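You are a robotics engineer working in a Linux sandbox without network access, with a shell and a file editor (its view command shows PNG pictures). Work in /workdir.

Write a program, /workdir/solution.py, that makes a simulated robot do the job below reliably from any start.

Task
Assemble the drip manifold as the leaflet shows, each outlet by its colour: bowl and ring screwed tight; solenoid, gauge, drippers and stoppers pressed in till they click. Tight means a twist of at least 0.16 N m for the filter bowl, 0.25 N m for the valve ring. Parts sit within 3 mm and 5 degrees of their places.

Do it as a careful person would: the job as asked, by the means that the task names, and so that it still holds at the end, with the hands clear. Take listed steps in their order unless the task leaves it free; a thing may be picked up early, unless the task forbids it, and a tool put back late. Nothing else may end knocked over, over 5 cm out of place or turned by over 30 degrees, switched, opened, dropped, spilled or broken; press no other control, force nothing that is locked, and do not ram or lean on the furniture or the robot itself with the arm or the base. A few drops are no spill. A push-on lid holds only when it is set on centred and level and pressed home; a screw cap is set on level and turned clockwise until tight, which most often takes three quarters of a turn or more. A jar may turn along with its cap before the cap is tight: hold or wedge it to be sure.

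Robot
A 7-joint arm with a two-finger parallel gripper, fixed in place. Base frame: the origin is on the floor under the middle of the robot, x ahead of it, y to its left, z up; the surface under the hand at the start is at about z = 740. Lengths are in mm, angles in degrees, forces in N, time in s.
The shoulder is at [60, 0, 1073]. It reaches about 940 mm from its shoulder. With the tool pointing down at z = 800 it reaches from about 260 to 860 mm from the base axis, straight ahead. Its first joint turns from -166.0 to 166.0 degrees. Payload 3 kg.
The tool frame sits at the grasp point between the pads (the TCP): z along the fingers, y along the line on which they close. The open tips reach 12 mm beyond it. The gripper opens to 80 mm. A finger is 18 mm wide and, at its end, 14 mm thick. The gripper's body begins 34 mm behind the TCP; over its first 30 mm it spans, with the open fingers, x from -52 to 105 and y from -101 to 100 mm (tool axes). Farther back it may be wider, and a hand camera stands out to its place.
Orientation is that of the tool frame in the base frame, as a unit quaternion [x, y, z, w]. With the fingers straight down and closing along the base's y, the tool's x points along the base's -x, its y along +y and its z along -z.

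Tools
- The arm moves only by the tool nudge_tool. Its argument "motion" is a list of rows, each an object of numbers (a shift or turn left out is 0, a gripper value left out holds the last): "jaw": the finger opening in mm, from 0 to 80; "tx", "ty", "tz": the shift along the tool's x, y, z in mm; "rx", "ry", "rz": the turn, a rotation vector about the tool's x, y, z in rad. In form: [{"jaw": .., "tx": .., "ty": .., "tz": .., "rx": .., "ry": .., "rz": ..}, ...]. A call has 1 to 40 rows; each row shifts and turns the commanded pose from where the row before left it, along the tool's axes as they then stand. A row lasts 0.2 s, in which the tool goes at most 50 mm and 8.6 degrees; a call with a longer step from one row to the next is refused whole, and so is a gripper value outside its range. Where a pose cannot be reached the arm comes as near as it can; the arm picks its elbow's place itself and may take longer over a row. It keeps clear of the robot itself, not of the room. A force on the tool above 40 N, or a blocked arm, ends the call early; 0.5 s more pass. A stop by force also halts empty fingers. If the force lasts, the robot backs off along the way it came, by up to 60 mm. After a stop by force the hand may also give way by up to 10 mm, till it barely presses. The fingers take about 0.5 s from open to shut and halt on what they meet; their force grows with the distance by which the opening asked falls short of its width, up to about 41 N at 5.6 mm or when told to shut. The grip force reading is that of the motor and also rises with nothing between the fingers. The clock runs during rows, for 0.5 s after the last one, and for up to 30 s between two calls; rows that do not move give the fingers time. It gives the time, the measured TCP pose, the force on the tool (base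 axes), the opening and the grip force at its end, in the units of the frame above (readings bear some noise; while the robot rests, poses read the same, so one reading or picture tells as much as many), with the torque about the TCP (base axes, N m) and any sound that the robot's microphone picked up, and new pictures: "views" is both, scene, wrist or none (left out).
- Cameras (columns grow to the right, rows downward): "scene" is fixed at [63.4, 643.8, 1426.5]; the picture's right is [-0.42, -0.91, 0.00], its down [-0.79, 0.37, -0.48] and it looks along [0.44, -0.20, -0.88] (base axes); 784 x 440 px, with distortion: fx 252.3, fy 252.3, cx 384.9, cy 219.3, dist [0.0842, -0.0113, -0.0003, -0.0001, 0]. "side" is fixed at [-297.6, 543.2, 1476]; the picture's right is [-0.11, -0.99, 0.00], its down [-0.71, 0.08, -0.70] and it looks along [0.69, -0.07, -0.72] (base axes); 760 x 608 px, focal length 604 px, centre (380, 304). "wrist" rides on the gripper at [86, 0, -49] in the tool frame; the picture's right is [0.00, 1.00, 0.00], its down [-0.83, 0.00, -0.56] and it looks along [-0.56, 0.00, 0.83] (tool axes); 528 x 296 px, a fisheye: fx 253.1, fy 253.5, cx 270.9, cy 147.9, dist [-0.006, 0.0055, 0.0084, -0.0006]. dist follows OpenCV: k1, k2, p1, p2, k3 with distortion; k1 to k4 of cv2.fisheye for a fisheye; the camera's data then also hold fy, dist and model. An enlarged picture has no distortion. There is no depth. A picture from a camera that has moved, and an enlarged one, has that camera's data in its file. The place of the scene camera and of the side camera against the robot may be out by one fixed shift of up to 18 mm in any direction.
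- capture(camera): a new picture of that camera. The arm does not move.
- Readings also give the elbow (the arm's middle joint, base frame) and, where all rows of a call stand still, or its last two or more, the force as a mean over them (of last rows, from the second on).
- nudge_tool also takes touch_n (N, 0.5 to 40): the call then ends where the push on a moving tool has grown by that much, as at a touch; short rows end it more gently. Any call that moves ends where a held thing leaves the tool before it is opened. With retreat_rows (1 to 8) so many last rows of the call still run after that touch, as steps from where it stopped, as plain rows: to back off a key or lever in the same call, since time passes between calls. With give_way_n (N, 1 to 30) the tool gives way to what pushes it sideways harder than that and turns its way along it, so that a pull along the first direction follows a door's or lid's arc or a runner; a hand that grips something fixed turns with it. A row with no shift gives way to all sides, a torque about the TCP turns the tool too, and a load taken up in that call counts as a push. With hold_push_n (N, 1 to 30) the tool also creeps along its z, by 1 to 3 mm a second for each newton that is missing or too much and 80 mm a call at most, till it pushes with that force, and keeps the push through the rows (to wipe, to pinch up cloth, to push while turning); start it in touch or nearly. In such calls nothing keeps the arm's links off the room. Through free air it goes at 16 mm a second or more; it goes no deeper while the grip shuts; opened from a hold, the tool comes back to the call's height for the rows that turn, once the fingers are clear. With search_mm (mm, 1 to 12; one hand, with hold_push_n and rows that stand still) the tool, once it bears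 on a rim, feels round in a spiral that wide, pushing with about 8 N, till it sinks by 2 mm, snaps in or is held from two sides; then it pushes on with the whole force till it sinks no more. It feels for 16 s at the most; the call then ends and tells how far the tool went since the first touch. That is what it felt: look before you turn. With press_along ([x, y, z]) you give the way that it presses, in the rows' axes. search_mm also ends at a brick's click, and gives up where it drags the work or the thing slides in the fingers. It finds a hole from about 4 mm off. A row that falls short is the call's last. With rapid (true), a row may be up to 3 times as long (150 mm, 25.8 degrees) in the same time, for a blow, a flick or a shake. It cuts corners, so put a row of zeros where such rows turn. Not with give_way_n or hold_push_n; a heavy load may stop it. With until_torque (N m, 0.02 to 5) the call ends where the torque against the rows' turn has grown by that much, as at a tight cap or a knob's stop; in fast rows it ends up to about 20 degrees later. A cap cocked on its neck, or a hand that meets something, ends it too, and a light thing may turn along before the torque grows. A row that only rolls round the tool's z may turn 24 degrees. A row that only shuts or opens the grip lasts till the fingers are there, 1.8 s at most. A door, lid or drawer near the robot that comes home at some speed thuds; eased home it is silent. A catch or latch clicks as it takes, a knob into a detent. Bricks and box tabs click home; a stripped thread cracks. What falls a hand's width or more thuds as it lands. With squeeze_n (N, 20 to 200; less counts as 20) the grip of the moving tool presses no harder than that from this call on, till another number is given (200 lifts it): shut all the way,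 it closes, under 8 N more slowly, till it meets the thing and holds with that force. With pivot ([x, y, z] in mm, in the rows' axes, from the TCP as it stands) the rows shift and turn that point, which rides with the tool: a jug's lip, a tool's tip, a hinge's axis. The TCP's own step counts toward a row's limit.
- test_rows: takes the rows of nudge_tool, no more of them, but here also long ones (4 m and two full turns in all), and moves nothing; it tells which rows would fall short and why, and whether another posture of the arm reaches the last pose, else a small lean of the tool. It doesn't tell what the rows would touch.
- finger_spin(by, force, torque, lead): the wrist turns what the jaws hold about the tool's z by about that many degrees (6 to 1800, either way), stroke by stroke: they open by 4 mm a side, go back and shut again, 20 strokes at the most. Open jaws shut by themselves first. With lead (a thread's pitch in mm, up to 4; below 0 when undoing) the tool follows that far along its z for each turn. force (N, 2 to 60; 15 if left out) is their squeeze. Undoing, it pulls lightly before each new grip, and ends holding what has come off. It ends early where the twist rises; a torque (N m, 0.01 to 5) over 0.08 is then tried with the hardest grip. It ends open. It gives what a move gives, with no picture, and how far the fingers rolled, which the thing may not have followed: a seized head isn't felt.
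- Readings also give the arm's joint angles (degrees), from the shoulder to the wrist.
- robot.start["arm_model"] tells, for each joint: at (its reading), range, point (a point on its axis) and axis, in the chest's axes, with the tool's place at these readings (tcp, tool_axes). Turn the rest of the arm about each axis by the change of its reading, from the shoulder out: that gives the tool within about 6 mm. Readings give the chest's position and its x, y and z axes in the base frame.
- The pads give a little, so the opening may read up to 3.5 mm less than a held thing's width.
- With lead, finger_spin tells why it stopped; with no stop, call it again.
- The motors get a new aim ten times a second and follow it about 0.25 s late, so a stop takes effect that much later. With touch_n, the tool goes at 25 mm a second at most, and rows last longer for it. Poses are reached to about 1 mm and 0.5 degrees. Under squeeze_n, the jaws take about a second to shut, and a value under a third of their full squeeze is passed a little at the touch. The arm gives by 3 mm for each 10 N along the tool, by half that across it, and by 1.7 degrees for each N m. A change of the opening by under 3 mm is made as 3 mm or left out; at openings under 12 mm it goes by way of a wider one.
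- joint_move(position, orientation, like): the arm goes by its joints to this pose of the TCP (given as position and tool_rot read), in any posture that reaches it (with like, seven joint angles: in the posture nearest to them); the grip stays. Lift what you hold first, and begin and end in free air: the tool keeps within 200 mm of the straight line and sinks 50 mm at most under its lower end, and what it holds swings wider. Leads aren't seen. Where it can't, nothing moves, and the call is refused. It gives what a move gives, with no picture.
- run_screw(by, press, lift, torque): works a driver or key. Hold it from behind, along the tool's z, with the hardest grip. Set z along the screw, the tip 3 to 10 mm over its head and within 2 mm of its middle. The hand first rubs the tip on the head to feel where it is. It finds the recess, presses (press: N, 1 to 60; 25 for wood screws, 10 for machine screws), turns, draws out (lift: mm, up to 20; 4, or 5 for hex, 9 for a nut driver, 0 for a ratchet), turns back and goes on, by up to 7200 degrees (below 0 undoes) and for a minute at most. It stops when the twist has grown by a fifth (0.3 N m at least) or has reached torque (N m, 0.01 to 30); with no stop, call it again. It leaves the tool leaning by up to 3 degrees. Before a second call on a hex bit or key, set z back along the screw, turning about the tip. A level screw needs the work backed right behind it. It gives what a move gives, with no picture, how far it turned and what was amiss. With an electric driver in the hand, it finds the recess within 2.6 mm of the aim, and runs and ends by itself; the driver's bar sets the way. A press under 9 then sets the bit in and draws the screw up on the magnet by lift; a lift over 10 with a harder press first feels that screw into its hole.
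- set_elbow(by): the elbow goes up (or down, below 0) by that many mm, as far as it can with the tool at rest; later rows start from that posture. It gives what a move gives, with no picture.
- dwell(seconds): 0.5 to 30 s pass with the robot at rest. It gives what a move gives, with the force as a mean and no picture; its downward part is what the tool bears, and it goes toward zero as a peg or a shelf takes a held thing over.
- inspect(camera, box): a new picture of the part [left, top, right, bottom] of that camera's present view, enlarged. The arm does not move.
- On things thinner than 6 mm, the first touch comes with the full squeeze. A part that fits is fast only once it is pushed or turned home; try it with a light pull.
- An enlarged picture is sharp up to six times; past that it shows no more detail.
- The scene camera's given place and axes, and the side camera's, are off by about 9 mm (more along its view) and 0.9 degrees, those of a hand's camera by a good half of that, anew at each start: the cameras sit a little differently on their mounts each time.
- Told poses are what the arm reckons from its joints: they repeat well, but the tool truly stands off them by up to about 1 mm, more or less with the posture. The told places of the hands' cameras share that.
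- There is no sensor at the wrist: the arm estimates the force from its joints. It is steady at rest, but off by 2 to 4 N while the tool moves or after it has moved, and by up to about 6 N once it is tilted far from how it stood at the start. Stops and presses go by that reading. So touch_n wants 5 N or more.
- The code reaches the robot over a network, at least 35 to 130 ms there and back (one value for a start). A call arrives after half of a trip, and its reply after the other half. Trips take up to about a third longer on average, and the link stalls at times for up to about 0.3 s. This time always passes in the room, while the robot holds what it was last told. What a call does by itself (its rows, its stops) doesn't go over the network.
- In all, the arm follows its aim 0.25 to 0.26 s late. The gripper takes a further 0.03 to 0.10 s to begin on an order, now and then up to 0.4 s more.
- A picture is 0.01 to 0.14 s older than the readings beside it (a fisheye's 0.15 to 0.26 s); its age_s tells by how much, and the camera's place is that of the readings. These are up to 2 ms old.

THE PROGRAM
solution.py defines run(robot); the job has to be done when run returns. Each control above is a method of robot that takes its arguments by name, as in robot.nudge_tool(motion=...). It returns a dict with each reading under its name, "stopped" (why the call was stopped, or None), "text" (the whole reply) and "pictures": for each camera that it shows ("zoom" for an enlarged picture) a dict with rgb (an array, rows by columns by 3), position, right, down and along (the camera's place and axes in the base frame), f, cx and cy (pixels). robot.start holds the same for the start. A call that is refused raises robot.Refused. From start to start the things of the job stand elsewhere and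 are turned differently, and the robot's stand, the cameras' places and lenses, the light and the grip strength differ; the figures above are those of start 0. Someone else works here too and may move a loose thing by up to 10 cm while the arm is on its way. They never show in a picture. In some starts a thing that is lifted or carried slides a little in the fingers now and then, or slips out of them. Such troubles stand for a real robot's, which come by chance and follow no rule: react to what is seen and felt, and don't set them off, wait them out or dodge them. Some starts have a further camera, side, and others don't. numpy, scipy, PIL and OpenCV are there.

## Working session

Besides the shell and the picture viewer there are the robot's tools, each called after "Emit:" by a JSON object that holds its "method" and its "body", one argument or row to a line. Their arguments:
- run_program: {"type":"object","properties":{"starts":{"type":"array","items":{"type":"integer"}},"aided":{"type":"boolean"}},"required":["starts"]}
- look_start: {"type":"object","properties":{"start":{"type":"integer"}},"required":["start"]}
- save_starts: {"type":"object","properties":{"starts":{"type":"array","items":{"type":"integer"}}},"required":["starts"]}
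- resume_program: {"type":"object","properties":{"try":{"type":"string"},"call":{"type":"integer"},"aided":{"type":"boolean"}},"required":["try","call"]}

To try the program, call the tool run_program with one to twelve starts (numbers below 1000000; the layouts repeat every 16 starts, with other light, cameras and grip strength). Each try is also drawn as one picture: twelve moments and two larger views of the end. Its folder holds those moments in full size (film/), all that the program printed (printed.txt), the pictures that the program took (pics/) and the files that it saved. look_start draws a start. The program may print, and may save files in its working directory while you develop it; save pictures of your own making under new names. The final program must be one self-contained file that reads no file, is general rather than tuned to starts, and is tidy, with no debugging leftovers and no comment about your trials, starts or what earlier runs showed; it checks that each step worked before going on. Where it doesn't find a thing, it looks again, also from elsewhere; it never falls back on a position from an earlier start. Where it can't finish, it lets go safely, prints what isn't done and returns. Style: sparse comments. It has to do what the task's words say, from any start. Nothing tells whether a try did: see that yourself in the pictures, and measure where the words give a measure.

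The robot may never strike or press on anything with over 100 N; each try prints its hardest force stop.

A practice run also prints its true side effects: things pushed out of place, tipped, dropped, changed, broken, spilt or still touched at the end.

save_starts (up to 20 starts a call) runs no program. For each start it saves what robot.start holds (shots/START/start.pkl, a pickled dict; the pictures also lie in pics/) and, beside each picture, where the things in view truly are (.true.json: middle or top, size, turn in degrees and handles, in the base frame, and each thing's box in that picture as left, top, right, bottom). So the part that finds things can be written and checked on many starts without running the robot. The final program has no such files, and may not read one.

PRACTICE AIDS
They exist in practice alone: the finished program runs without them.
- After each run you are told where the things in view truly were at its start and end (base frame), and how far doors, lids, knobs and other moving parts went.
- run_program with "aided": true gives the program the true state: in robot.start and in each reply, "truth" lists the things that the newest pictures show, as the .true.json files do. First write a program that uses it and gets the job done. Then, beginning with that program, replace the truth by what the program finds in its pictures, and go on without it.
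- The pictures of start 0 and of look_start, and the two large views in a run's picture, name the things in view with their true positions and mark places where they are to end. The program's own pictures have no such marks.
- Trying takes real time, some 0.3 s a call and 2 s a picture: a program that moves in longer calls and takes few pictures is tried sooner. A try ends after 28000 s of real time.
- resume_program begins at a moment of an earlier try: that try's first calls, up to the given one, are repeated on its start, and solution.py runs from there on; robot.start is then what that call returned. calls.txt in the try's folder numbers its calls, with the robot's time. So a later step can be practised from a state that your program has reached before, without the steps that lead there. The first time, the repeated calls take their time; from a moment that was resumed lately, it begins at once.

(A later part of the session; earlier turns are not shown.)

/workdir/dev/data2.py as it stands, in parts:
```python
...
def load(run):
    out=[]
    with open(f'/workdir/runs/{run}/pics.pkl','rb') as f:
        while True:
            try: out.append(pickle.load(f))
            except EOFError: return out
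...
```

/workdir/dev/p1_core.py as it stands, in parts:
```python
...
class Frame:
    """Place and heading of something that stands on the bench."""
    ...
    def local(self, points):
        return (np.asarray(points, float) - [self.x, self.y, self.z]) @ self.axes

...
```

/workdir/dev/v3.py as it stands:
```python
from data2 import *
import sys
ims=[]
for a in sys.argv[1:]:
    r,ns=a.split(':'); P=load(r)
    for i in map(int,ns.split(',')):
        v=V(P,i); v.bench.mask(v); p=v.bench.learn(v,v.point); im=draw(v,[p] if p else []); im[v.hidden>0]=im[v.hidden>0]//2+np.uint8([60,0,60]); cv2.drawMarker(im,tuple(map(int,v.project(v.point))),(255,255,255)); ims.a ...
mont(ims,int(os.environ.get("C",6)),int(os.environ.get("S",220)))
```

Emit:
{"method": "run_program", "body": {
  "starts": [138,139,140,142,159,145,146,151,144,157,148,153],
  "aided": true
}}

```text
start 138: the program ran to its end; ended at 1037 s after 885 calls; force stops 0; side effects: none; picture: runs/023_start138/film.png
truly, at the start (base frame, mm): filter screen middle [101.0, 702.0, 775.0], turned -137.0 degrees; valve diaphragm middle [224.0, 703.0, 749.0], turned 83.0 degrees; diaphragm spring middle [190.0, 773.0, 749.0], turned 70.0 degrees; valve bonnet middle [126.0, 456.0, 756.0], turned 58.0 degrees; filter bowl middle [-3.0, 680.0, 763.0], turned 86.0 degrees; valve ring middle [-70.0, 616.0, 749.0], turned -72.0 degrees; valve solenoid middle [656.0, 193.0, 753.0], turned -128.0 degrees; pressure gauge middle [610.0, 108.0, 758.0], turned -33.0 degrees; red dripper middle [170.0, 306.0, 750.0], turned -43.0 degrees; blue dripper middle [610.0, 364.0, 750.0], turned 58.0 degrees; black outlet stopper middle [583.0, 192.0, 752.0], turned -62.0 degrees; green dripper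 middle [540.0, 225.0, 750.0], turned 95.0 degrees; green dripper middle [227.0, 280.0, 750.0], turned -172.0 degrees; red dripper middle [373.0, 125.0, 750.0], turned -68.0 degrees; blue dripper middle [282.0, 234.0, 750.0], turned -127.0 degrees; black outlet stopper middle [253.0, 377.0, 752.0], turned -116.0 degrees
truly, at the end (base frame, mm): filter screen middle [180.0, 600.0, 805.0], turned -128.0 degrees; valve diaphragm middle [235.0, 545.0, 810.0], turned 107.0 degrees; diaphragm spring middle [236.0, 544.0, 814.0], turned 98.0 degrees; valve bonnet middle [235.0, 545.0, 824.0], turned 62.0 degrees; filter bowl middle [180.0, 600.0, 826.0], turned 136.0 degrees; valve ring middle [235.0, 545.0, 807.0], turned -89.0 degrees; valve solenoid middle [235.0, 545.0, 855.0], turned 5.0 degrees; pressure gauge middle [281.0, 498.0, 808.0], turned -174.0 degrees; red dripper middle [364.0, 445.0, 813.0], turned -8.0 degrees; blue dripper middle [334.0, 415.0, 813.0], turned -50.0 degrees; black outlet stopper middle [362.0, 387.0, 807.0], turned -65.0 degrees; green dripper middle [390.0, 358.0, 813.0], turned -27.0 degrees; green dripper middle [335.0, 473.0, 813.0], turned 44.0 degrees; red dripper middle [306.0, 444.0, 813.0], turned -67.0 degrees; blue dripper middle [392.0, 416.0, 813.0], turned -16.0 degrees; black outlet stopper middle [420.0, 388.0, 807.0], turned -170.0 degrees

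start 139: the program ran to its end; ended at 1112 s after 900 calls; force stops 0; side effects: none; picture: runs/023_start139/film.png
truly, at the start (base frame, mm): filter screen middle [567.0, 475.0, 775.0], turned 34.0 degrees; valve diaphragm middle [678.0, 232.0, 749.0], turned 130.0 degrees; diaphragm spring middle [477.0, 243.0, 749.0], turned 172.0 degrees; valve bonnet middle [401.0, 129.0, 756.0], turned -73.0 degrees; filter bowl middle [566.0, 279.0, 763.0], turned -33.0 degrees; valve ring middle [419.0, 400.0, 749.0], turned 162.0 degrees; valve solenoid middle [461.0, -15.0, 753.0], turned -92.0 degrees; pressure gauge middle [713.0, -412.0, 758.0], turned -155.0 degrees; red dripper middle [539.0, -531.0, 750.0], turned -94.0 degrees; blue dripper middle [369.0, -323.0, 750.0], turned 104.0 degrees; black outlet stopper middle [546.0, -260.0, 752.0], turned 66.0 degrees; green dripper middle [345.0, -172.0, 750.0], turned -136.0 degrees; green dripper middle [442.0, -239.0, 750.0], turned 93.0 degrees; red dripper middle [407.0, -68.0, 750.0], turned -145.0 degrees; blue dripper middle [350.0, -249.0, 750.0], turned -135.0 degrees; black outlet stopper middle [340.0, -112.0, 752.0], turned -97.0 degrees
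truly, at the end (base frame, mm): filter screen middle [550.0, 150.0, 805.0], turned 5.0 degrees; valve diaphragm middle [549.0, 73.0, 810.0], turned 150.0 degrees; diaphragm spring middle [549.0, 73.0, 814.0], turned 159.0 degrees; valve bonnet middle [550.0, 73.0, 824.0], turned -59.0 degrees; filter bowl middle [550.0, 151.0, 826.0], turned -4.0 degrees; valve ring middle [550.0, 73.0, 807.0], turned -159.0 degrees; valve solenoid middle [550.0, 73.0, 855.0], turned -49.0 degrees; pressure gauge middle [549.0, 7.0, 808.0], turned 80.0 degrees; red dripper middle [570.0, -89.0, 813.0], turned -62.0 degrees; blue dripper middle [569.0, -129.0, 813.0], turned -58.0 degrees; black outlet stopper middle [569.0, -169.0, 807.0], turned 71.0 degrees; green dripper middle [570.0, -49.0, 813.0], turned -53.0 degrees; green dripper middle [527.0, -169.0, 813.0], turned -92.0 degrees; red dripper middle [528.0, -49.0, 813.0], turned -121.0 degrees; blue dripper middle [528.0, -89.0, 813.0], turned -90.0 degrees; black outlet stopper middle [527.0, -129.0, 807.0], turned -131.0 degrees

start 140: the program ran to its end; ended at 1101 s after 976 calls; force stops 0; side effects: none; picture: runs/023_start140/film.png
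truly, at the start (base frame, mm): filter screen middle [638.0, 262.0, 775.0], turned -40.0 degrees; valve diaphragm middle [441.0, 114.0, 749.0], turned 20.0 degrees; diaphragm spring middle [511.0, 479.0, 749.0], turned 144.0 degrees; valve bonnet middle [476.0, 334.0, 756.0], turned 26.0 degrees; filter bowl middle [767.0, 30.0, 763.0], turned -125.0 degrees; valve ring middle [515.0, 68.0, 749.0], turned 178.0 degrees; valve solenoid middle [714.0, -299.0, 753.0], turned -178.0 degrees; pressure gauge middle [490.0, -458.0, 758.0], turned -14.0 degrees; red dripper middle [576.0, -459.0, 750.0], turned -111.0 degrees; blue dripper middle [769.0, -118.0, 750.0], turned 9.0 degrees; black outlet stopper middle [421.0, -371.0, 752.0], turned 177.0 degrees; green dripper middle [443.0, -228.0, 750.0], turned 48.0 degrees; green dripper middle [426.0, -59.0, 750.0], turned 111.0 degrees; red dripper middle [651.0, -324.0, 750.0], turned -148.0 degrees; blue dripper middle [463.0, -293.0, 750.0], turned -126.0 degrees; black outlet stopper middle [657.0, -409.0, 752.0], turned 33.0 degrees
truly, at the end (base frame, mm): filter screen middle [651.0, 151.0, 805.0], turned -55.0 degrees; valve diaphragm middle [650.0, 74.0, 810.0], turned -10.0 degrees; diaphragm spring middle [650.0, 74.0, 814.0], turned 64.0 degrees; valve bonnet middle [651.0, 74.0, 824.0], turned -26.0 degrees; filter bowl middle [651.0, 152.0, 826.0], turned -79.0 degrees; valve ring middle [650.0, 74.0, 807.0], turned -141.0 degrees; valve solenoid middle [651.0, 74.0, 855.0], turned -49.0 degrees; pressure gauge middle [650.0, 8.0, 808.0], turned -110.0 degrees; red dripper middle [629.0, -48.0, 813.0], turned -123.0 degrees; blue dripper middle [629.0, -88.0, 813.0], turned -134.0 degrees; black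 outlet stopper middle [629.0, -128.0, 807.0], turned -111.0 degrees; green dripper middle [671.0, -49.0, 813.0], turned -51.0 degrees; green dripper middle [628.0, -168.0, 813.0], turned -96.0 degrees; red dripper middle [671.0, -89.0, 813.0], turned 78.0 degrees; blue dripper middle [671.0, -129.0, 813.0], turned -91.0 degrees; black outlet stopper middle [670.0, -169.0, 807.0], turned 73.0 degrees

start 142: the program ran to its end; ended at 1114 s after 909 calls; force stops 0; side effects: none; picture: runs/023_start142/film.png
truly, at the start (base frame, mm): filter screen middle [104.0, 763.0, 775.0], turned 113.0 degrees; valve diaphragm middle [-153.0, 646.0, 749.0], turned -154.0 degrees; diaphragm spring middle [164.0, 628.0, 749.0], turned 92.0 degrees; valve bonnet middle [26.0, 548.0, 756.0], turned -126.0 degrees; filter bowl middle [142.0, 343.0, 763.0], turned -161.0 degrees; valve ring middle [63.0, 421.0, 749.0], turned 102.0 degrees; valve solenoid middle [629.0, 159.0, 753.0], turned -159.0 degrees; pressure gauge middle [605.0, 395.0, 758.0], turned 140.0 degrees; red dripper middle [530.0, 436.0, 750.0], turned -115.0 degrees; blue dripper middle [650.0, 52.0, 750.0], turned 62.0 degrees; black outlet stopper middle [732.0, 158.0, 752.0], turned -23.0 degrees; green dripper middle [391.0, 240.0, 750.0], turned -73.0 degrees; green dripper middle [297.0, 246.0, 750.0], turned 180.0 degrees; red dripper middle [347.0, 130.0, 750.0], turned 156.0 degrees; blue dripper middle [760.0, 235.0, 750.0], turned 10.0 degrees; black outlet stopper middle [234.0, 395.0, 752.0], turned 20.0 degrees
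truly, at the end (base frame, mm): filter screen middle [247.0, 531.0, 805.0], turned 122.0 degrees; valve diaphragm middle [301.0, 475.0, 810.0], turned 115.0 degrees; diaphragm spring middle [302.0, 476.0, 814.0], turned 56.0 degrees; valve bonnet middle [302.0, 476.0, 824.0], turned -178.0 degrees; filter bowl middle [247.0, 531.0, 826.0], turned 178.0 degrees; valve ring middle [302.0, 475.0, 807.0], turned 90.0 degrees; valve solenoid middle [302.0, 476.0, 855.0], turned 46.0 degrees; pressure gauge middle [348.0, 429.0, 808.0], turned 59.0 degrees; red dripper middle [373.0, 374.0, 813.0], turned -54.0 degrees; blue dripper middle [401.0, 346.0, 813.0], turned -83.0 degrees; black outlet stopper middle [429.0, 317.0, 807.0], turned 17.0 degrees; green dripper middle [457.0, 289.0, 813.0], turned -57.0 degrees; green dripper middle [403.0, 404.0, 813.0], turned 4.0 degrees; red dripper middle [431.0, 375.0, 813.0], turned -18.0 degrees; blue dripper middle [459.0, 347.0, 813.0], turned 6.0 degrees; black outlet stopper middle [487.0, 318.0, 807.0], turned -31.0 degrees

start 159: the program ran to its end; ended at 1202 s after 958 calls; force stops 0; side effects: none; picture: runs/023_start159/film.png
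truly, at the start (base frame, mm): filter screen middle [413.0, 656.0, 775.0], turned -156.0 degrees; valve diaphragm middle [362.0, 779.0, 749.0], turned 136.0 degrees; diaphragm spring middle [326.0, 347.0, 749.0], turned 115.0 degrees; valve bonnet middle [278.0, 783.0, 756.0], turned -130.0 degrees; filter bowl middle [244.0, 622.0, 763.0], turned -19.0 degrees; valve ring middle [271.0, 428.0, 749.0], turned 175.0 degrees; valve solenoid middle [411.0, 261.0, 753.0], turned 97.0 degrees; pressure gauge middle [680.0, 2.0, 758.0], turned -145.0 degrees; red dripper middle [503.0, 109.0, 750.0], turned 171.0 degrees; blue dripper middle [621.0, 559.0, 750.0], turned 166.0 degrees; black outlet stopper middle [728.0, 35.0, 752.0], turned -11.0 degrees; green dripper middle [776.0, 439.0, 750.0], turned 132.0 degrees; green dripper middle [667.0, 387.0, 750.0], turned 60.0 degrees; red dripper middle [444.0, 335.0, 750.0], turned -43.0 degrees; blue dripper middle [567.0, 51.0, 750.0], turned -108.0 degrees; black outlet stopper middle [468.0, 196.0, 752.0], turned -163.0 degrees
truly, at the end (base frame, mm): filter screen middle [352.0, 565.0, 805.0], turned -136.0 degrees; valve diaphragm middle [408.0, 509.0, 810.0], turned 115.0 degrees; diaphragm spring middle [408.0, 510.0, 814.0], turned 138.0 degrees; valve bonnet middle [407.0, 510.0, 824.0], turned -121.0 degrees; filter bowl middle [353.0, 565.0, 826.0], turned -31.0 degrees; valve ring middle [408.0, 510.0, 807.0], turned 178.0 degrees; valve solenoid middle [407.0, 510.0, 855.0], turned -4.0 degrees; pressure gauge middle [455.0, 463.0, 808.0], turned 165.0 degrees; red dripper middle [537.0, 410.0, 813.0], turned -24.0 degrees; blue dripper middle [508.0, 380.0, 813.0], turned -96.0 degrees; black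 outlet stopper middle [536.0, 352.0, 807.0], turned 47.0 degrees; green dripper middle [564.0, 324.0, 813.0], turned -39.0 degrees; green dripper middle [509.0, 438.0, 813.0], turned 5.0 degrees; red dripper middle [479.0, 409.0, 813.0], turned -63.0 degrees; blue dripper middle [566.0, 382.0, 813.0], turned -24.0 degrees; black outlet stopper middle [594.0, 354.0, 807.0], turned -138.0 degrees

start 145: the program ran to its end; ended at 1279 s after 1018 calls; force stops 0; side effects: none; picture: runs/023_start145/film.png
truly, at the start (base frame, mm): filter screen middle [510.0, 570.0, 775.0], turned 118.0 degrees; valve diaphragm middle [414.0, 275.0, 749.0], turned -152.0 degrees; diaphragm spring middle [444.0, 188.0, 749.0], turned -28.0 degrees; valve bonnet middle [752.0, 446.0, 756.0], turned 70.0 degrees; filter bowl middle [614.0, 377.0, 763.0], turned 10.0 degrees; valve ring middle [410.0, 390.0, 749.0], turned -33.0 degrees; valve solenoid middle [352.0, -87.0, 753.0], turned -45.0 degrees; pressure gauge middle [330.0, -181.0, 758.0], turned 122.0 degrees; red dripper middle [546.0, -370.0, 750.0], turned -105.0 degrees; blue dripper middle [376.0, -285.0, 750.0], turned -115.0 degrees; black outlet stopper middle [450.0, -52.0, 752.0], turned -175.0 degrees; green dripper middle [662.0, 84.0, 750.0], turned 166.0 degrees; green dripper middle [372.0, 143.0, 750.0], turned 29.0 degrees; red dripper middle [496.0, -430.0, 750.0], turned -139.0 degrees; blue dripper middle [739.0, -175.0, 750.0], turned -94.0 degrees; black outlet stopper middle [349.0, -21.0, 752.0], turned 57.0 degrees
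truly, at the end (base frame, mm): filter screen middle [546.0, 250.0, 805.0], turned 100.0 degrees; valve diaphragm middle [546.0, 172.0, 810.0], turned -156.0 degrees; diaphragm spring middle [546.0, 172.0, 814.0], turned -21.0 degrees; valve bonnet middle [547.0, 172.0, 824.0], turned 170.0 degrees; filter bowl middle [546.0, 250.0, 826.0], turned 51.0 degrees; valve ring middle [547.0, 172.0, 807.0], turned -154.0 degrees; valve solenoid middle [547.0, 172.0, 855.0], turned -18.0 degrees; pressure gauge middle [547.0, 106.0, 808.0], turned 2.0 degrees; red dripper middle [527.0, 50.0, 813.0], turned -110.0 degrees; blue dripper middle [527.0, 10.0, 813.0], turned -89.0 degrees; black outlet stopper middle [527.0, -30.0, 807.0], turned -123.0 degrees; green dripper middle [569.0, 50.0, 813.0], turned -39.0 degrees; green dripper middle [528.0, -70.0, 813.0], turned -122.0 degrees; red dripper middle [569.0, 10.0, 813.0], turned -38.0 degrees; blue dripper middle [569.0, -30.0, 813.0], turned -39.0 degrees; black outlet stopper middle [570.0, -70.0, 807.0], turned -7.0 degrees

start 146: the program ran to its end; ended at 1174 s after 970 calls; force stops 0; side effects: none; picture: runs/023_start146/film.png
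truly, at the start (base frame, mm): filter screen middle [269.0, 697.0, 775.0], turned -35.0 degrees; valve diaphragm middle [187.0, 439.0, 749.0], turned -106.0 degrees; diaphragm spring middle [349.0, 313.0, 749.0], turned 87.0 degrees; valve bonnet middle [209.0, 552.0, 756.0], turned 130.0 degrees; filter bowl middle [257.0, 610.0, 763.0], turned -37.0 degrees; valve ring middle [310.0, 437.0, 749.0], turned -51.0 degrees; valve solenoid middle [809.0, 179.0, 753.0], turned -40.0 degrees; pressure gauge middle [795.0, 78.0, 758.0], turned -132.0 degrees; red dripper middle [873.0, 334.0, 750.0], turned 18.0 degrees; blue dripper middle [831.0, 292.0, 750.0], turned -99.0 degrees; black outlet stopper middle [766.0, 132.0, 752.0], turned -111.0 degrees; green dripper middle [667.0, 400.0, 750.0], turned 24.0 degrees; green dripper middle [457.0, 264.0, 750.0], turned 38.0 degrees; red dripper middle [460.0, 195.0, 750.0], turned -43.0 degrees; blue dripper middle [698.0, 204.0, 750.0], turned -119.0 degrees; black outlet stopper middle [508.0, 284.0, 752.0], turned -166.0 degrees
truly, at the end (base frame, mm): filter screen middle [351.0, 563.0, 805.0], turned -46.0 degrees; valve diaphragm middle [407.0, 507.0, 810.0], turned -139.0 degrees; diaphragm spring middle [407.0, 507.0, 814.0], turned 109.0 degrees; valve bonnet middle [407.0, 507.0, 824.0], turned 120.0 degrees; filter bowl middle [351.0, 563.0, 826.0], turned 68.0 degrees; valve ring middle [407.0, 508.0, 807.0], turned -4.0 degrees; valve solenoid middle [407.0, 507.0, 855.0], turned -8.0 degrees; pressure gauge middle [454.0, 462.0, 808.0], turned 103.0 degrees; red dripper middle [480.0, 407.0, 813.0], turned -76.0 degrees; blue dripper middle [566.0, 381.0, 813.0], turned -32.0 degrees; black outlet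 stopper middle [537.0, 351.0, 807.0], turned -85.0 degrees; green dripper middle [565.0, 323.0, 813.0], turned -46.0 degrees; green dripper middle [509.0, 437.0, 813.0], turned -24.0 degrees; red dripper middle [537.0, 409.0, 813.0], turned -36.0 degrees; blue dripper middle [508.0, 379.0, 813.0], turned -63.0 degrees; black outlet stopper middle [595.0, 353.0, 807.0], turned -144.0 degrees

start 151: the program ran to its end; ended at 1035 s after 894 calls; force stops 0; side effects: none; picture: runs/023_start151/film.png
truly, at the start (base frame, mm): filter screen middle [-2.0, 761.0, 775.0], turned 115.0 degrees; valve diaphragm middle [272.0, 698.0, 749.0], turned -130.0 degrees; diaphragm spring middle [364.0, 277.0, 749.0], turned -102.0 degrees; valve bonnet middle [224.0, 792.0, 756.0], turned -86.0 degrees; filter bowl middle [219.0, 429.0, 763.0], turned 100.0 degrees; valve ring middle [102.0, 512.0, 749.0], turned 112.0 degrees; valve solenoid middle [699.0, 82.0, 753.0], turned 17.0 degrees; pressure gauge middle [420.0, 162.0, 758.0], turned 159.0 degrees; red dripper middle [444.0, 101.0, 750.0], turned -40.0 degrees; blue dripper middle [573.0, 483.0, 750.0], turned -41.0 degrees; black outlet stopper middle [607.0, -23.0, 752.0], turned 41.0 degrees; green dripper middle [315.0, 361.0, 750.0], turned 147.0 degrees; green dripper middle [308.0, 260.0, 750.0], turned 19.0 degrees; red dripper middle [490.0, 59.0, 750.0], turned -8.0 degrees; blue dripper middle [670.0, 169.0, 750.0], turned -5.0 degrees; black outlet stopper middle [422.0, 260.0, 752.0], turned -14.0 degrees
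truly, at the end (base frame, mm): filter screen middle [287.0, 567.0, 805.0], turned 109.0 degrees; valve diaphragm middle [341.0, 511.0, 810.0], turned -109.0 degrees; diaphragm spring middle [342.0, 511.0, 814.0], turned -77.0 degrees; valve bonnet middle [341.0, 511.0, 824.0], turned -119.0 degrees; filter bowl middle [286.0, 567.0, 826.0], turned 154.0 degrees; valve ring middle [341.0, 511.0, 807.0], turned 131.0 degrees; valve solenoid middle [341.0, 511.0, 855.0], turned 15.0 degrees; pressure gauge middle [387.0, 464.0, 808.0], turned 3.0 degrees; red dripper middle [469.0, 409.0, 813.0], turned -7.0 degrees; blue dripper middle [439.0, 380.0, 813.0], turned -55.0 degrees; black outlet stopper middle [525.0, 352.0, 807.0], turned 95.0 degrees; green dripper middle [495.0, 323.0, 813.0], turned -47.0 degrees; green dripper middle [441.0, 438.0, 813.0], turned -5.0 degrees; red dripper middle [411.0, 409.0, 813.0], turned -77.0 degrees; blue dripper middle [497.0, 381.0, 813.0], turned -17.0 degrees; black outlet stopper middle [467.0, 351.0, 807.0], turned 36.0 degrees

start 144: the program ran to its end; ended at 1178 s after 999 calls; force stops 0; side effects: none; picture: runs/023_start144/film.png
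truly, at the start (base frame, mm): filter screen middle [369.0, 741.0, 775.0], turned -96.0 degrees; valve diaphragm middle [258.0, 789.0, 749.0], turned 127.0 degrees; diaphragm spring middle [324.0, 711.0, 749.0], turned 100.0 degrees; valve bonnet middle [132.0, 687.0, 756.0], turned 115.0 degrees; filter bowl middle [16.0, 615.0, 763.0], turned -159.0 degrees; valve ring middle [100.0, 559.0, 749.0], turned -71.0 degrees; valve solenoid middle [747.0, 291.0, 753.0], turned -137.0 degrees; pressure gauge middle [688.0, 175.0, 758.0], turned -149.0 degrees; red dripper middle [319.0, 293.0, 750.0], turned -149.0 degrees; blue dripper middle [716.0, 469.0, 750.0], turned -167.0 degrees; black outlet stopper middle [679.0, 91.0, 750.0], turned -105.0 degrees; green dripper middle [497.0, 502.0, 750.0], turned -129.0 degrees; green dripper middle [546.0, 297.0, 750.0], turned -108.0 degrees; red dripper middle [543.0, 552.0, 750.0], turned 100.0 degrees; blue dripper middle [749.0, 397.0, 750.0], turned 85.0 degrees; black outlet stopper middle [575.0, 462.0, 752.0], turned -165.0 degrees
truly, at the end (base frame, mm): filter screen middle [246.0, 601.0, 805.0], turned -39.0 degrees; valve diaphragm middle [301.0, 545.0, 810.0], turned -173.0 degrees; diaphragm spring middle [302.0, 546.0, 814.0], turned 89.0 degrees; valve bonnet middle [301.0, 546.0, 824.0], turned 105.0 degrees; filter bowl middle [246.0, 601.0, 826.0], turned -164.0 degrees; valve ring middle [301.0, 546.0, 807.0], turned 169.0 degrees; valve solenoid middle [301.0, 546.0, 855.0], turned -19.0 degrees; pressure gauge middle [348.0, 499.0, 808.0], turned 86.0 degrees; red dripper middle [373.0, 445.0, 813.0], turned -97.0 degrees; blue dripper middle [401.0, 417.0, 813.0], turned -63.0 degrees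; black outlet stopper middle [429.0, 388.0, 807.0], turned -79.0 degrees; green dripper middle [402.0, 475.0, 813.0], turned 6.0 degrees; green dripper middle [458.0, 360.0, 813.0], turned -19.0 degrees; red dripper middle [431.0, 446.0, 813.0], turned 6.0 degrees; blue dripper middle [459.0, 418.0, 813.0], turned -16.0 degrees; black outlet stopper middle [487.0, 390.0, 807.0], turned 175.0 degrees

start 157: the program ran to its end; ended at 1244 s after 1008 calls; force stops 0; side effects: none; picture: runs/023_start157/film.png
truly, at the start (base frame, mm): filter screen middle [230.0, 649.0, 775.0], turned 64.0 degrees; valve diaphragm middle [376.0, 640.0, 749.0], turned 146.0 degrees; diaphragm spring middle [134.0, 568.0, 749.0], turned -56.0 degrees; valve bonnet middle [143.0, 496.0, 756.0], turned 134.0 degrees; filter bowl middle [204.0, 453.0, 763.0], turned 103.0 degrees; valve ring middle [68.0, 635.0, 749.0], turned -47.0 degrees; valve solenoid middle [345.0, 368.0, 753.0], turned -103.0 degrees; pressure gauge middle [638.0, 43.0, 758.0], turned 180.0 degrees; red dripper middle [525.0, 493.0, 750.0], turned -49.0 degrees; blue dripper middle [374.0, 301.0, 750.0], turned -101.0 degrees; black outlet stopper middle [440.0, 165.0, 752.0], turned 81.0 degrees; green dripper middle [551.0, 21.0, 750.0], turned 44.0 degrees; green dripper middle [287.0, 250.0, 750.0], turned 103.0 degrees; red dripper middle [595.0, 501.0, 750.0], turned 131.0 degrees; blue dripper middle [730.0, 340.0, 750.0], turned 66.0 degrees; black outlet stopper middle [279.0, 311.0, 752.0], turned -127.0 degrees
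truly, at the end (base frame, mm): filter screen middle [284.0, 568.0, 805.0], turned 44.0 degrees; valve diaphragm middle [338.0, 512.0, 810.0], turned 122.0 degrees; diaphragm spring middle [338.0, 512.0, 814.0], turned -89.0 degrees; valve bonnet middle [338.0, 512.0, 824.0], turned 89.0 degrees; filter bowl middle [284.0, 567.0, 826.0], turned -79.0 degrees; valve ring middle [339.0, 512.0, 807.0], turned -179.0 degrees; valve solenoid middle [338.0, 512.0, 855.0], turned -37.0 degrees; pressure gauge middle [385.0, 465.0, 808.0], turned 39.0 degrees; red dripper middle [410.0, 410.0, 813.0], turned -54.0 degrees; blue dripper middle [438.0, 382.0, 813.0], turned -77.0 degrees; black outlet stopper middle [466.0, 354.0, 807.0], turned 60.0 degrees; green dripper middle [440.0, 440.0, 813.0], turned -4.0 degrees; green dripper middle [494.0, 325.0, 813.0], turned -32.0 degrees; red dripper middle [468.0, 412.0, 813.0], turned 5.0 degrees; blue dripper middle [496.0, 383.0, 813.0], turned -17.0 degrees; black outlet stopper middle [524.0, 355.0, 807.0], turned -166.0 degrees

start 148: the program ran to its end; ended at 1170 s after 999 calls; force stops 0; side effects: none; picture: runs/023_start148/film.png
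truly, at the start (base frame, mm): filter screen middle [280.0, 816.0, 775.0], turned -38.0 degrees; valve diaphragm middle [232.0, 396.0, 749.0], turned -9.0 degrees; diaphragm spring middle [402.0, 647.0, 749.0], turned -129.0 degrees; valve bonnet middle [328.0, 322.0, 756.0], turned -56.0 degrees; filter bowl middle [398.0, 278.0, 763.0], turned -3.0 degrees; valve ring middle [205.0, 596.0, 749.0], turned 117.0 degrees; valve solenoid middle [705.0, 319.0, 753.0], turned 83.0 degrees; pressure gauge middle [579.0, -8.0, 758.0], turned 65.0 degrees; red dripper middle [541.0, 163.0, 750.0], turned -100.0 degrees; blue dripper middle [479.0, 176.0, 750.0], turned 46.0 degrees; black outlet stopper middle [379.0, 213.0, 752.0], turned 113.0 degrees; green dripper middle [535.0, 37.0, 750.0], turned 104.0 degrees; green dripper middle [825.0, 315.0, 750.0], turned -161.0 degrees; red dripper middle [824.0, 53.0, 750.0], turned -31.0 degrees; blue dripper middle [635.0, 205.0, 750.0], turned -54.0 degrees; black outlet stopper middle [695.0, 137.0, 752.0], turned 122.0 degrees
truly, at the end (base frame, mm): filter screen middle [353.0, 493.0, 805.0], turned -68.0 degrees; valve diaphragm middle [408.0, 437.0, 810.0], turned -34.0 degrees; diaphragm spring middle [409.0, 437.0, 814.0], turned -129.0 degrees; valve bonnet middle [409.0, 438.0, 824.0], turned -61.0 degrees; filter bowl middle [353.0, 493.0, 826.0], turned -92.0 degrees; valve ring middle [408.0, 438.0, 807.0], turned 93.0 degrees; valve solenoid middle [409.0, 438.0, 855.0], turned 22.0 degrees; pressure gauge middle [455.0, 391.0, 808.0], turned -74.0 degrees; red dripper middle [480.0, 337.0, 813.0], turned -121.0 degrees; blue dripper middle [566.0, 310.0, 813.0], turned -32.0 degrees; black outlet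 stopper middle [595.0, 282.0, 807.0], turned 73.0 degrees; green dripper middle [510.0, 367.0, 813.0], turned -31.0 degrees; green dripper middle [565.0, 252.0, 813.0], turned -69.0 degrees; red dripper middle [538.0, 339.0, 813.0], turned -40.0 degrees; blue dripper middle [508.0, 309.0, 813.0], turned -64.0 degrees; black outlet stopper middle [537.0, 281.0, 807.0], turned 172.0 degrees

start 153: the program ran to its end; ended at 1000 s after 982 calls; force stops 0; side effects: none; picture: runs/023_start153/film.png
truly, at the start (base frame, mm): filter screen middle [309.0, 673.0, 775.0], turned 52.0 degrees; valve diaphragm middle [139.0, 756.0, 749.0], turned -38.0 degrees; diaphragm spring middle [-42.0, 797.0, 749.0], turned 36.0 degrees; valve bonnet middle [143.0, 471.0, 756.0], turned -107.0 degrees; filter bowl middle [42.0, 635.0, 763.0], turned -151.0 degrees; valve ring middle [103.0, 564.0, 749.0], turned 38.0 degrees; valve solenoid middle [631.0, 227.0, 753.0], turned -25.0 degrees; pressure gauge middle [570.0, 415.0, 758.0], turned 130.0 degrees; red dripper middle [424.0, 568.0, 750.0], turned -25.0 degrees; blue dripper middle [425.0, 165.0, 750.0], turned -94.0 degrees; black outlet stopper middle [706.0, 119.0, 752.0], turned 55.0 degrees; green dripper middle [478.0, 80.0, 750.0], turned -70.0 degrees; green dripper middle [407.0, 257.0, 750.0], turned -124.0 degrees; red dripper middle [542.0, 80.0, 750.0], turned -169.0 degrees; blue dripper middle [293.0, 335.0, 750.0], turned 164.0 degrees; black outlet stopper middle [260.0, 376.0, 752.0], turned 20.0 degrees
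truly, at the end (base frame, mm): filter screen middle [248.0, 605.0, 805.0], turned 76.0 degrees; valve diaphragm middle [303.0, 548.0, 810.0], turned -64.0 degrees; diaphragm spring middle [303.0, 548.0, 814.0], turned -1.0 degrees; valve bonnet middle [303.0, 549.0, 824.0], turned -108.0 degrees; filter bowl middle [248.0, 605.0, 826.0], turned -156.0 degrees; valve ring middle [302.0, 549.0, 807.0], turned 66.0 degrees; valve solenoid middle [303.0, 549.0, 855.0], turned 47.0 degrees; pressure gauge middle [600.0, 382.0, 765.0], turned -33.0 degrees; red dripper middle [424.0, 568.0, 750.0], turned -25.0 degrees; blue dripper middle [425.0, 165.0, 750.0], turned -94.0 degrees; black outlet stopper middle [706.0, 119.0, 752.0], turned 55.0 degrees; green dripper middle [478.0, 80.0, 750.0], turned -70.0 degrees; green dripper middle [407.0, 257.0, 750.0], turned -124.0 degrees; red dripper middle [542.0, 80.0, 750.0], turned -169.0 degrees; blue dripper middle [293.0, 335.0, 750.0], turned 164.0 degrees; black outlet stopper middle [260.0, 376.0, 752.0], turned 20.0 degrees
Stopped, as the gauge couldn't be fitted (the gauge isn't where it was). Not fitted: gauge, green dripper, red dripper, blue dripper, black stopper, red dripper, blue dripper, black stopper, green dripper.
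```

```bash
cd /workdir/dev; export OMP_NUM_THREADS=1; grep -v "sink" ../runs/023_start153/log.txt | cut -c1-170 | sed -n '/== gauge/,$p' | head -64; python3 - <<'E'
from data2 import *
P=load('023_start153'); last=None
for i,p in enumerate(P):
    for t in p['truth'] or []:
        if 'gauge' in t['name']:
            c=(tuple(t['centre']),t.get('tilt'))
            if c!=last: print(i,round(p['time']),c,Frame(*p['frame']).local(t['centre']).round() if p['frame'] else '')
            last=c
E
```

```text
== gauge t 560.5
 pick gauge [101.1  97.8  17.5] tilt 0 pitch 0 cost 0.3 t 560.5
    learn [272. -10.] [] 109
    learn [101.  98.] [('gauge', 0, 0.8), ('gauge', 0, 0.79), ('gauge', 48, 0.6)] 110
  seen [0.3 1.2 0. ] 0.2
  in hand [ 0.1  0.  29.2] w 39.3 111
    CALL n 4 t575.0; p: [571.2, 416.8, 829.1]; force: [1.7, -1.0, -0.8]; moment: [-0.08, 0.12, -0.08]; width: 0.0; g: 24.1 | stopped in row 4: the held thing left the too
  TROUBLE the hand didn't get there: stopped in row 4: the held thing left the tool; the commanded pose is now the measured one t 575.0
  LOST at [100.5  99.1  89. ]
    learn [193. -41.] [] 113
    learn [192. 101.] [] 114
    learn [150.  97.] [('gauge', 180, 0.58), ('gauge', 47, 0.52)] 115
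    learn [32. 58.] [] 116
    learn [219. 102.] [] 118
    learn [224. -41.] [] 119
    learn [22. 59.] [('solenoid', 90, 0.01), ('filter bowl', 90, 0.0), ('filter bowl', 90, 0.0)] 120
    learn [ 7. 43.] [('solenoid', 90, 0.01), ('filter bowl', 90, 0.0)] 121
 pick gauge [147.7  98.2  17.5] tilt 180 pitch 33 cost 29.4 t 585.8
    learn [32. 60.] [('black stopper', 90, 0.09), ('black stopper', 90, 0.07), ('black stopper', 0, 0.0)] 123
    learn [21. 44.] [('black stopper', 61, 0.09), ('black stopper', 90, 0.07), ('black stopper', 0, 0.0)] 124
    learn [148.  98.] [('gauge', 47, 0.53), ('gauge', 180, 0.52), ('gauge', 180, 0.51)] 125
  TROUBLE the gauge isn't where it was t 593.9
 pick gauge [154.9  99.4  14.9] tilt 47 pitch -10 cost 11.2 t 598.8
    learn [305. 160.] [] 127
    learn [160. -40.] [] 128
    learn [ 96. -20.] [] 129
    learn [114. 112.] [('gauge', 180, 0.42)] 130
    learn [155.  99.] [('spring', 90, 0.46), ('gauge', 180, 0.42), ('spring', 90, 0.33)] 131
    learn [221. -41.] [] 133
    learn [148.  97.] [('gauge', 180, 0.55), ('gauge', 90, 0.49)] 134
    learn [56. 58.] [('black stopper', 90, 0.23), ('black stopper', 90, 0.18), ('black stopper', 0, 0.16)] 135
    learn [222. 102.] [] 137
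    learn [56. 59.] [] 138
    learn [-1. 59.] [('solenoid', 90, 0.02)] 139
  TROUBLE the gauge isn't where it was t 616.1
 pick gauge [143.5  97.9  17.5] tilt 180 pitch 33 cost 32.4 t 619.2
    learn [32. 60.] [('black stopper', 90, 0.07), ('black stopper', 90, 0.07), ('black stopper', 0, 0.0)] 141
    learn [21. 44.] [('black stopper', 90, 0.08), ('black stopper', 90, 0.07), ('black stopper', 0, 0.0)] 142
    learn [175.  92.] [('gauge', 180, 0.54), ('gauge', 48, 0.49), ('gauge', 0, 0.42)] 143
    learn [144.  98.] [('gauge', 180, 0.53), ('gauge', 48, 0.48), ('gauge', 0, 0.41)] 144
  TROUBLE the gauge isn't where it was t 626.2
 pick gauge [152.6  93.6  17.5] tilt 180 pitch -20 cost 31.0 t 631.6
    learn [279. 146.] [] 146
    learn [170. -35.] [] 147
    learn [ 98. -20.] [] 148
    learn [ 93. 121.] [('gauge', 180, 0.48), ('gauge', 90, 0.39)] 149
    learn [153.  94.] [('gauge', 180, 0.49), ('gauge', 91, 0.37), ('gauge', 0, 0.37)] 150
    learn [220. -41.] [] 152
    learn [148.  97.] [('gauge', 180, 0.6), ('gauge', 90, 0.46)] 153
    learn [58. 58.] [('black stopper', 90, 0.22), ('black stopper', 90, 0.17), ('black stopper', 0, 0.1)] 154
    learn [221. 102.] [] 156
    learn [254. -42.] [] 157
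    learn [56. 59.] [('black stopper', 90, 0.27), ('black stopper', 90, 0.26), ('black stopper', 0, 0.2)] 158
    learn [48. 43.] [('black stopper', 90, 0.28), ('black stopper', 90, 0.23), ('black stopper', 0, 0.19)] 159
    learn [-147.   59.] [] 160
  TROUBLE the gauge isn't where it was t 648.7
 pick gauge [143.4  98.8  17.5] tilt 180 pitch 33 cost 35.6 t 652.2
    learn [30. 61.] [('black stopper', 90, 0.08), ('black stopper', 90, 0.07), ('black stopper', 0, 0.0)] 162
    learn [20. 44.] [] 163
    learn [165.  86.] [('gauge', 180, 0.54), ('gauge', 47, 0.47), ('gauge', 0, 0.41)] 164
    learn [190. 101.] [] 165
    learn [143.  99.] [('gauge', 180, 0.52), ('gauge', 0, 0.43), ('gauge', 47, 0.43)] 166
  TROUBLE the gauge isn't where it was t 660.0
 pick gauge [152.5  93.7  17.5] tilt 180 pitch -20 cost 31.0 t 665.4
0 4 ((570.0, 415.0, 758.0), 0) 
111 573 ((569.0, 415.0, 758.0), 0) [100.  96.  18.]
112 582 ((600.0, 382.0, 765.0), 149) [146.  96.  25.]
```

```bash
cd /workdir/dev; export OMP_NUM_THREADS=1; C=4 S=300 python3 v3.py 023_start153:115,125,131,134,144,150,153,166
```

```text
(no output)
```

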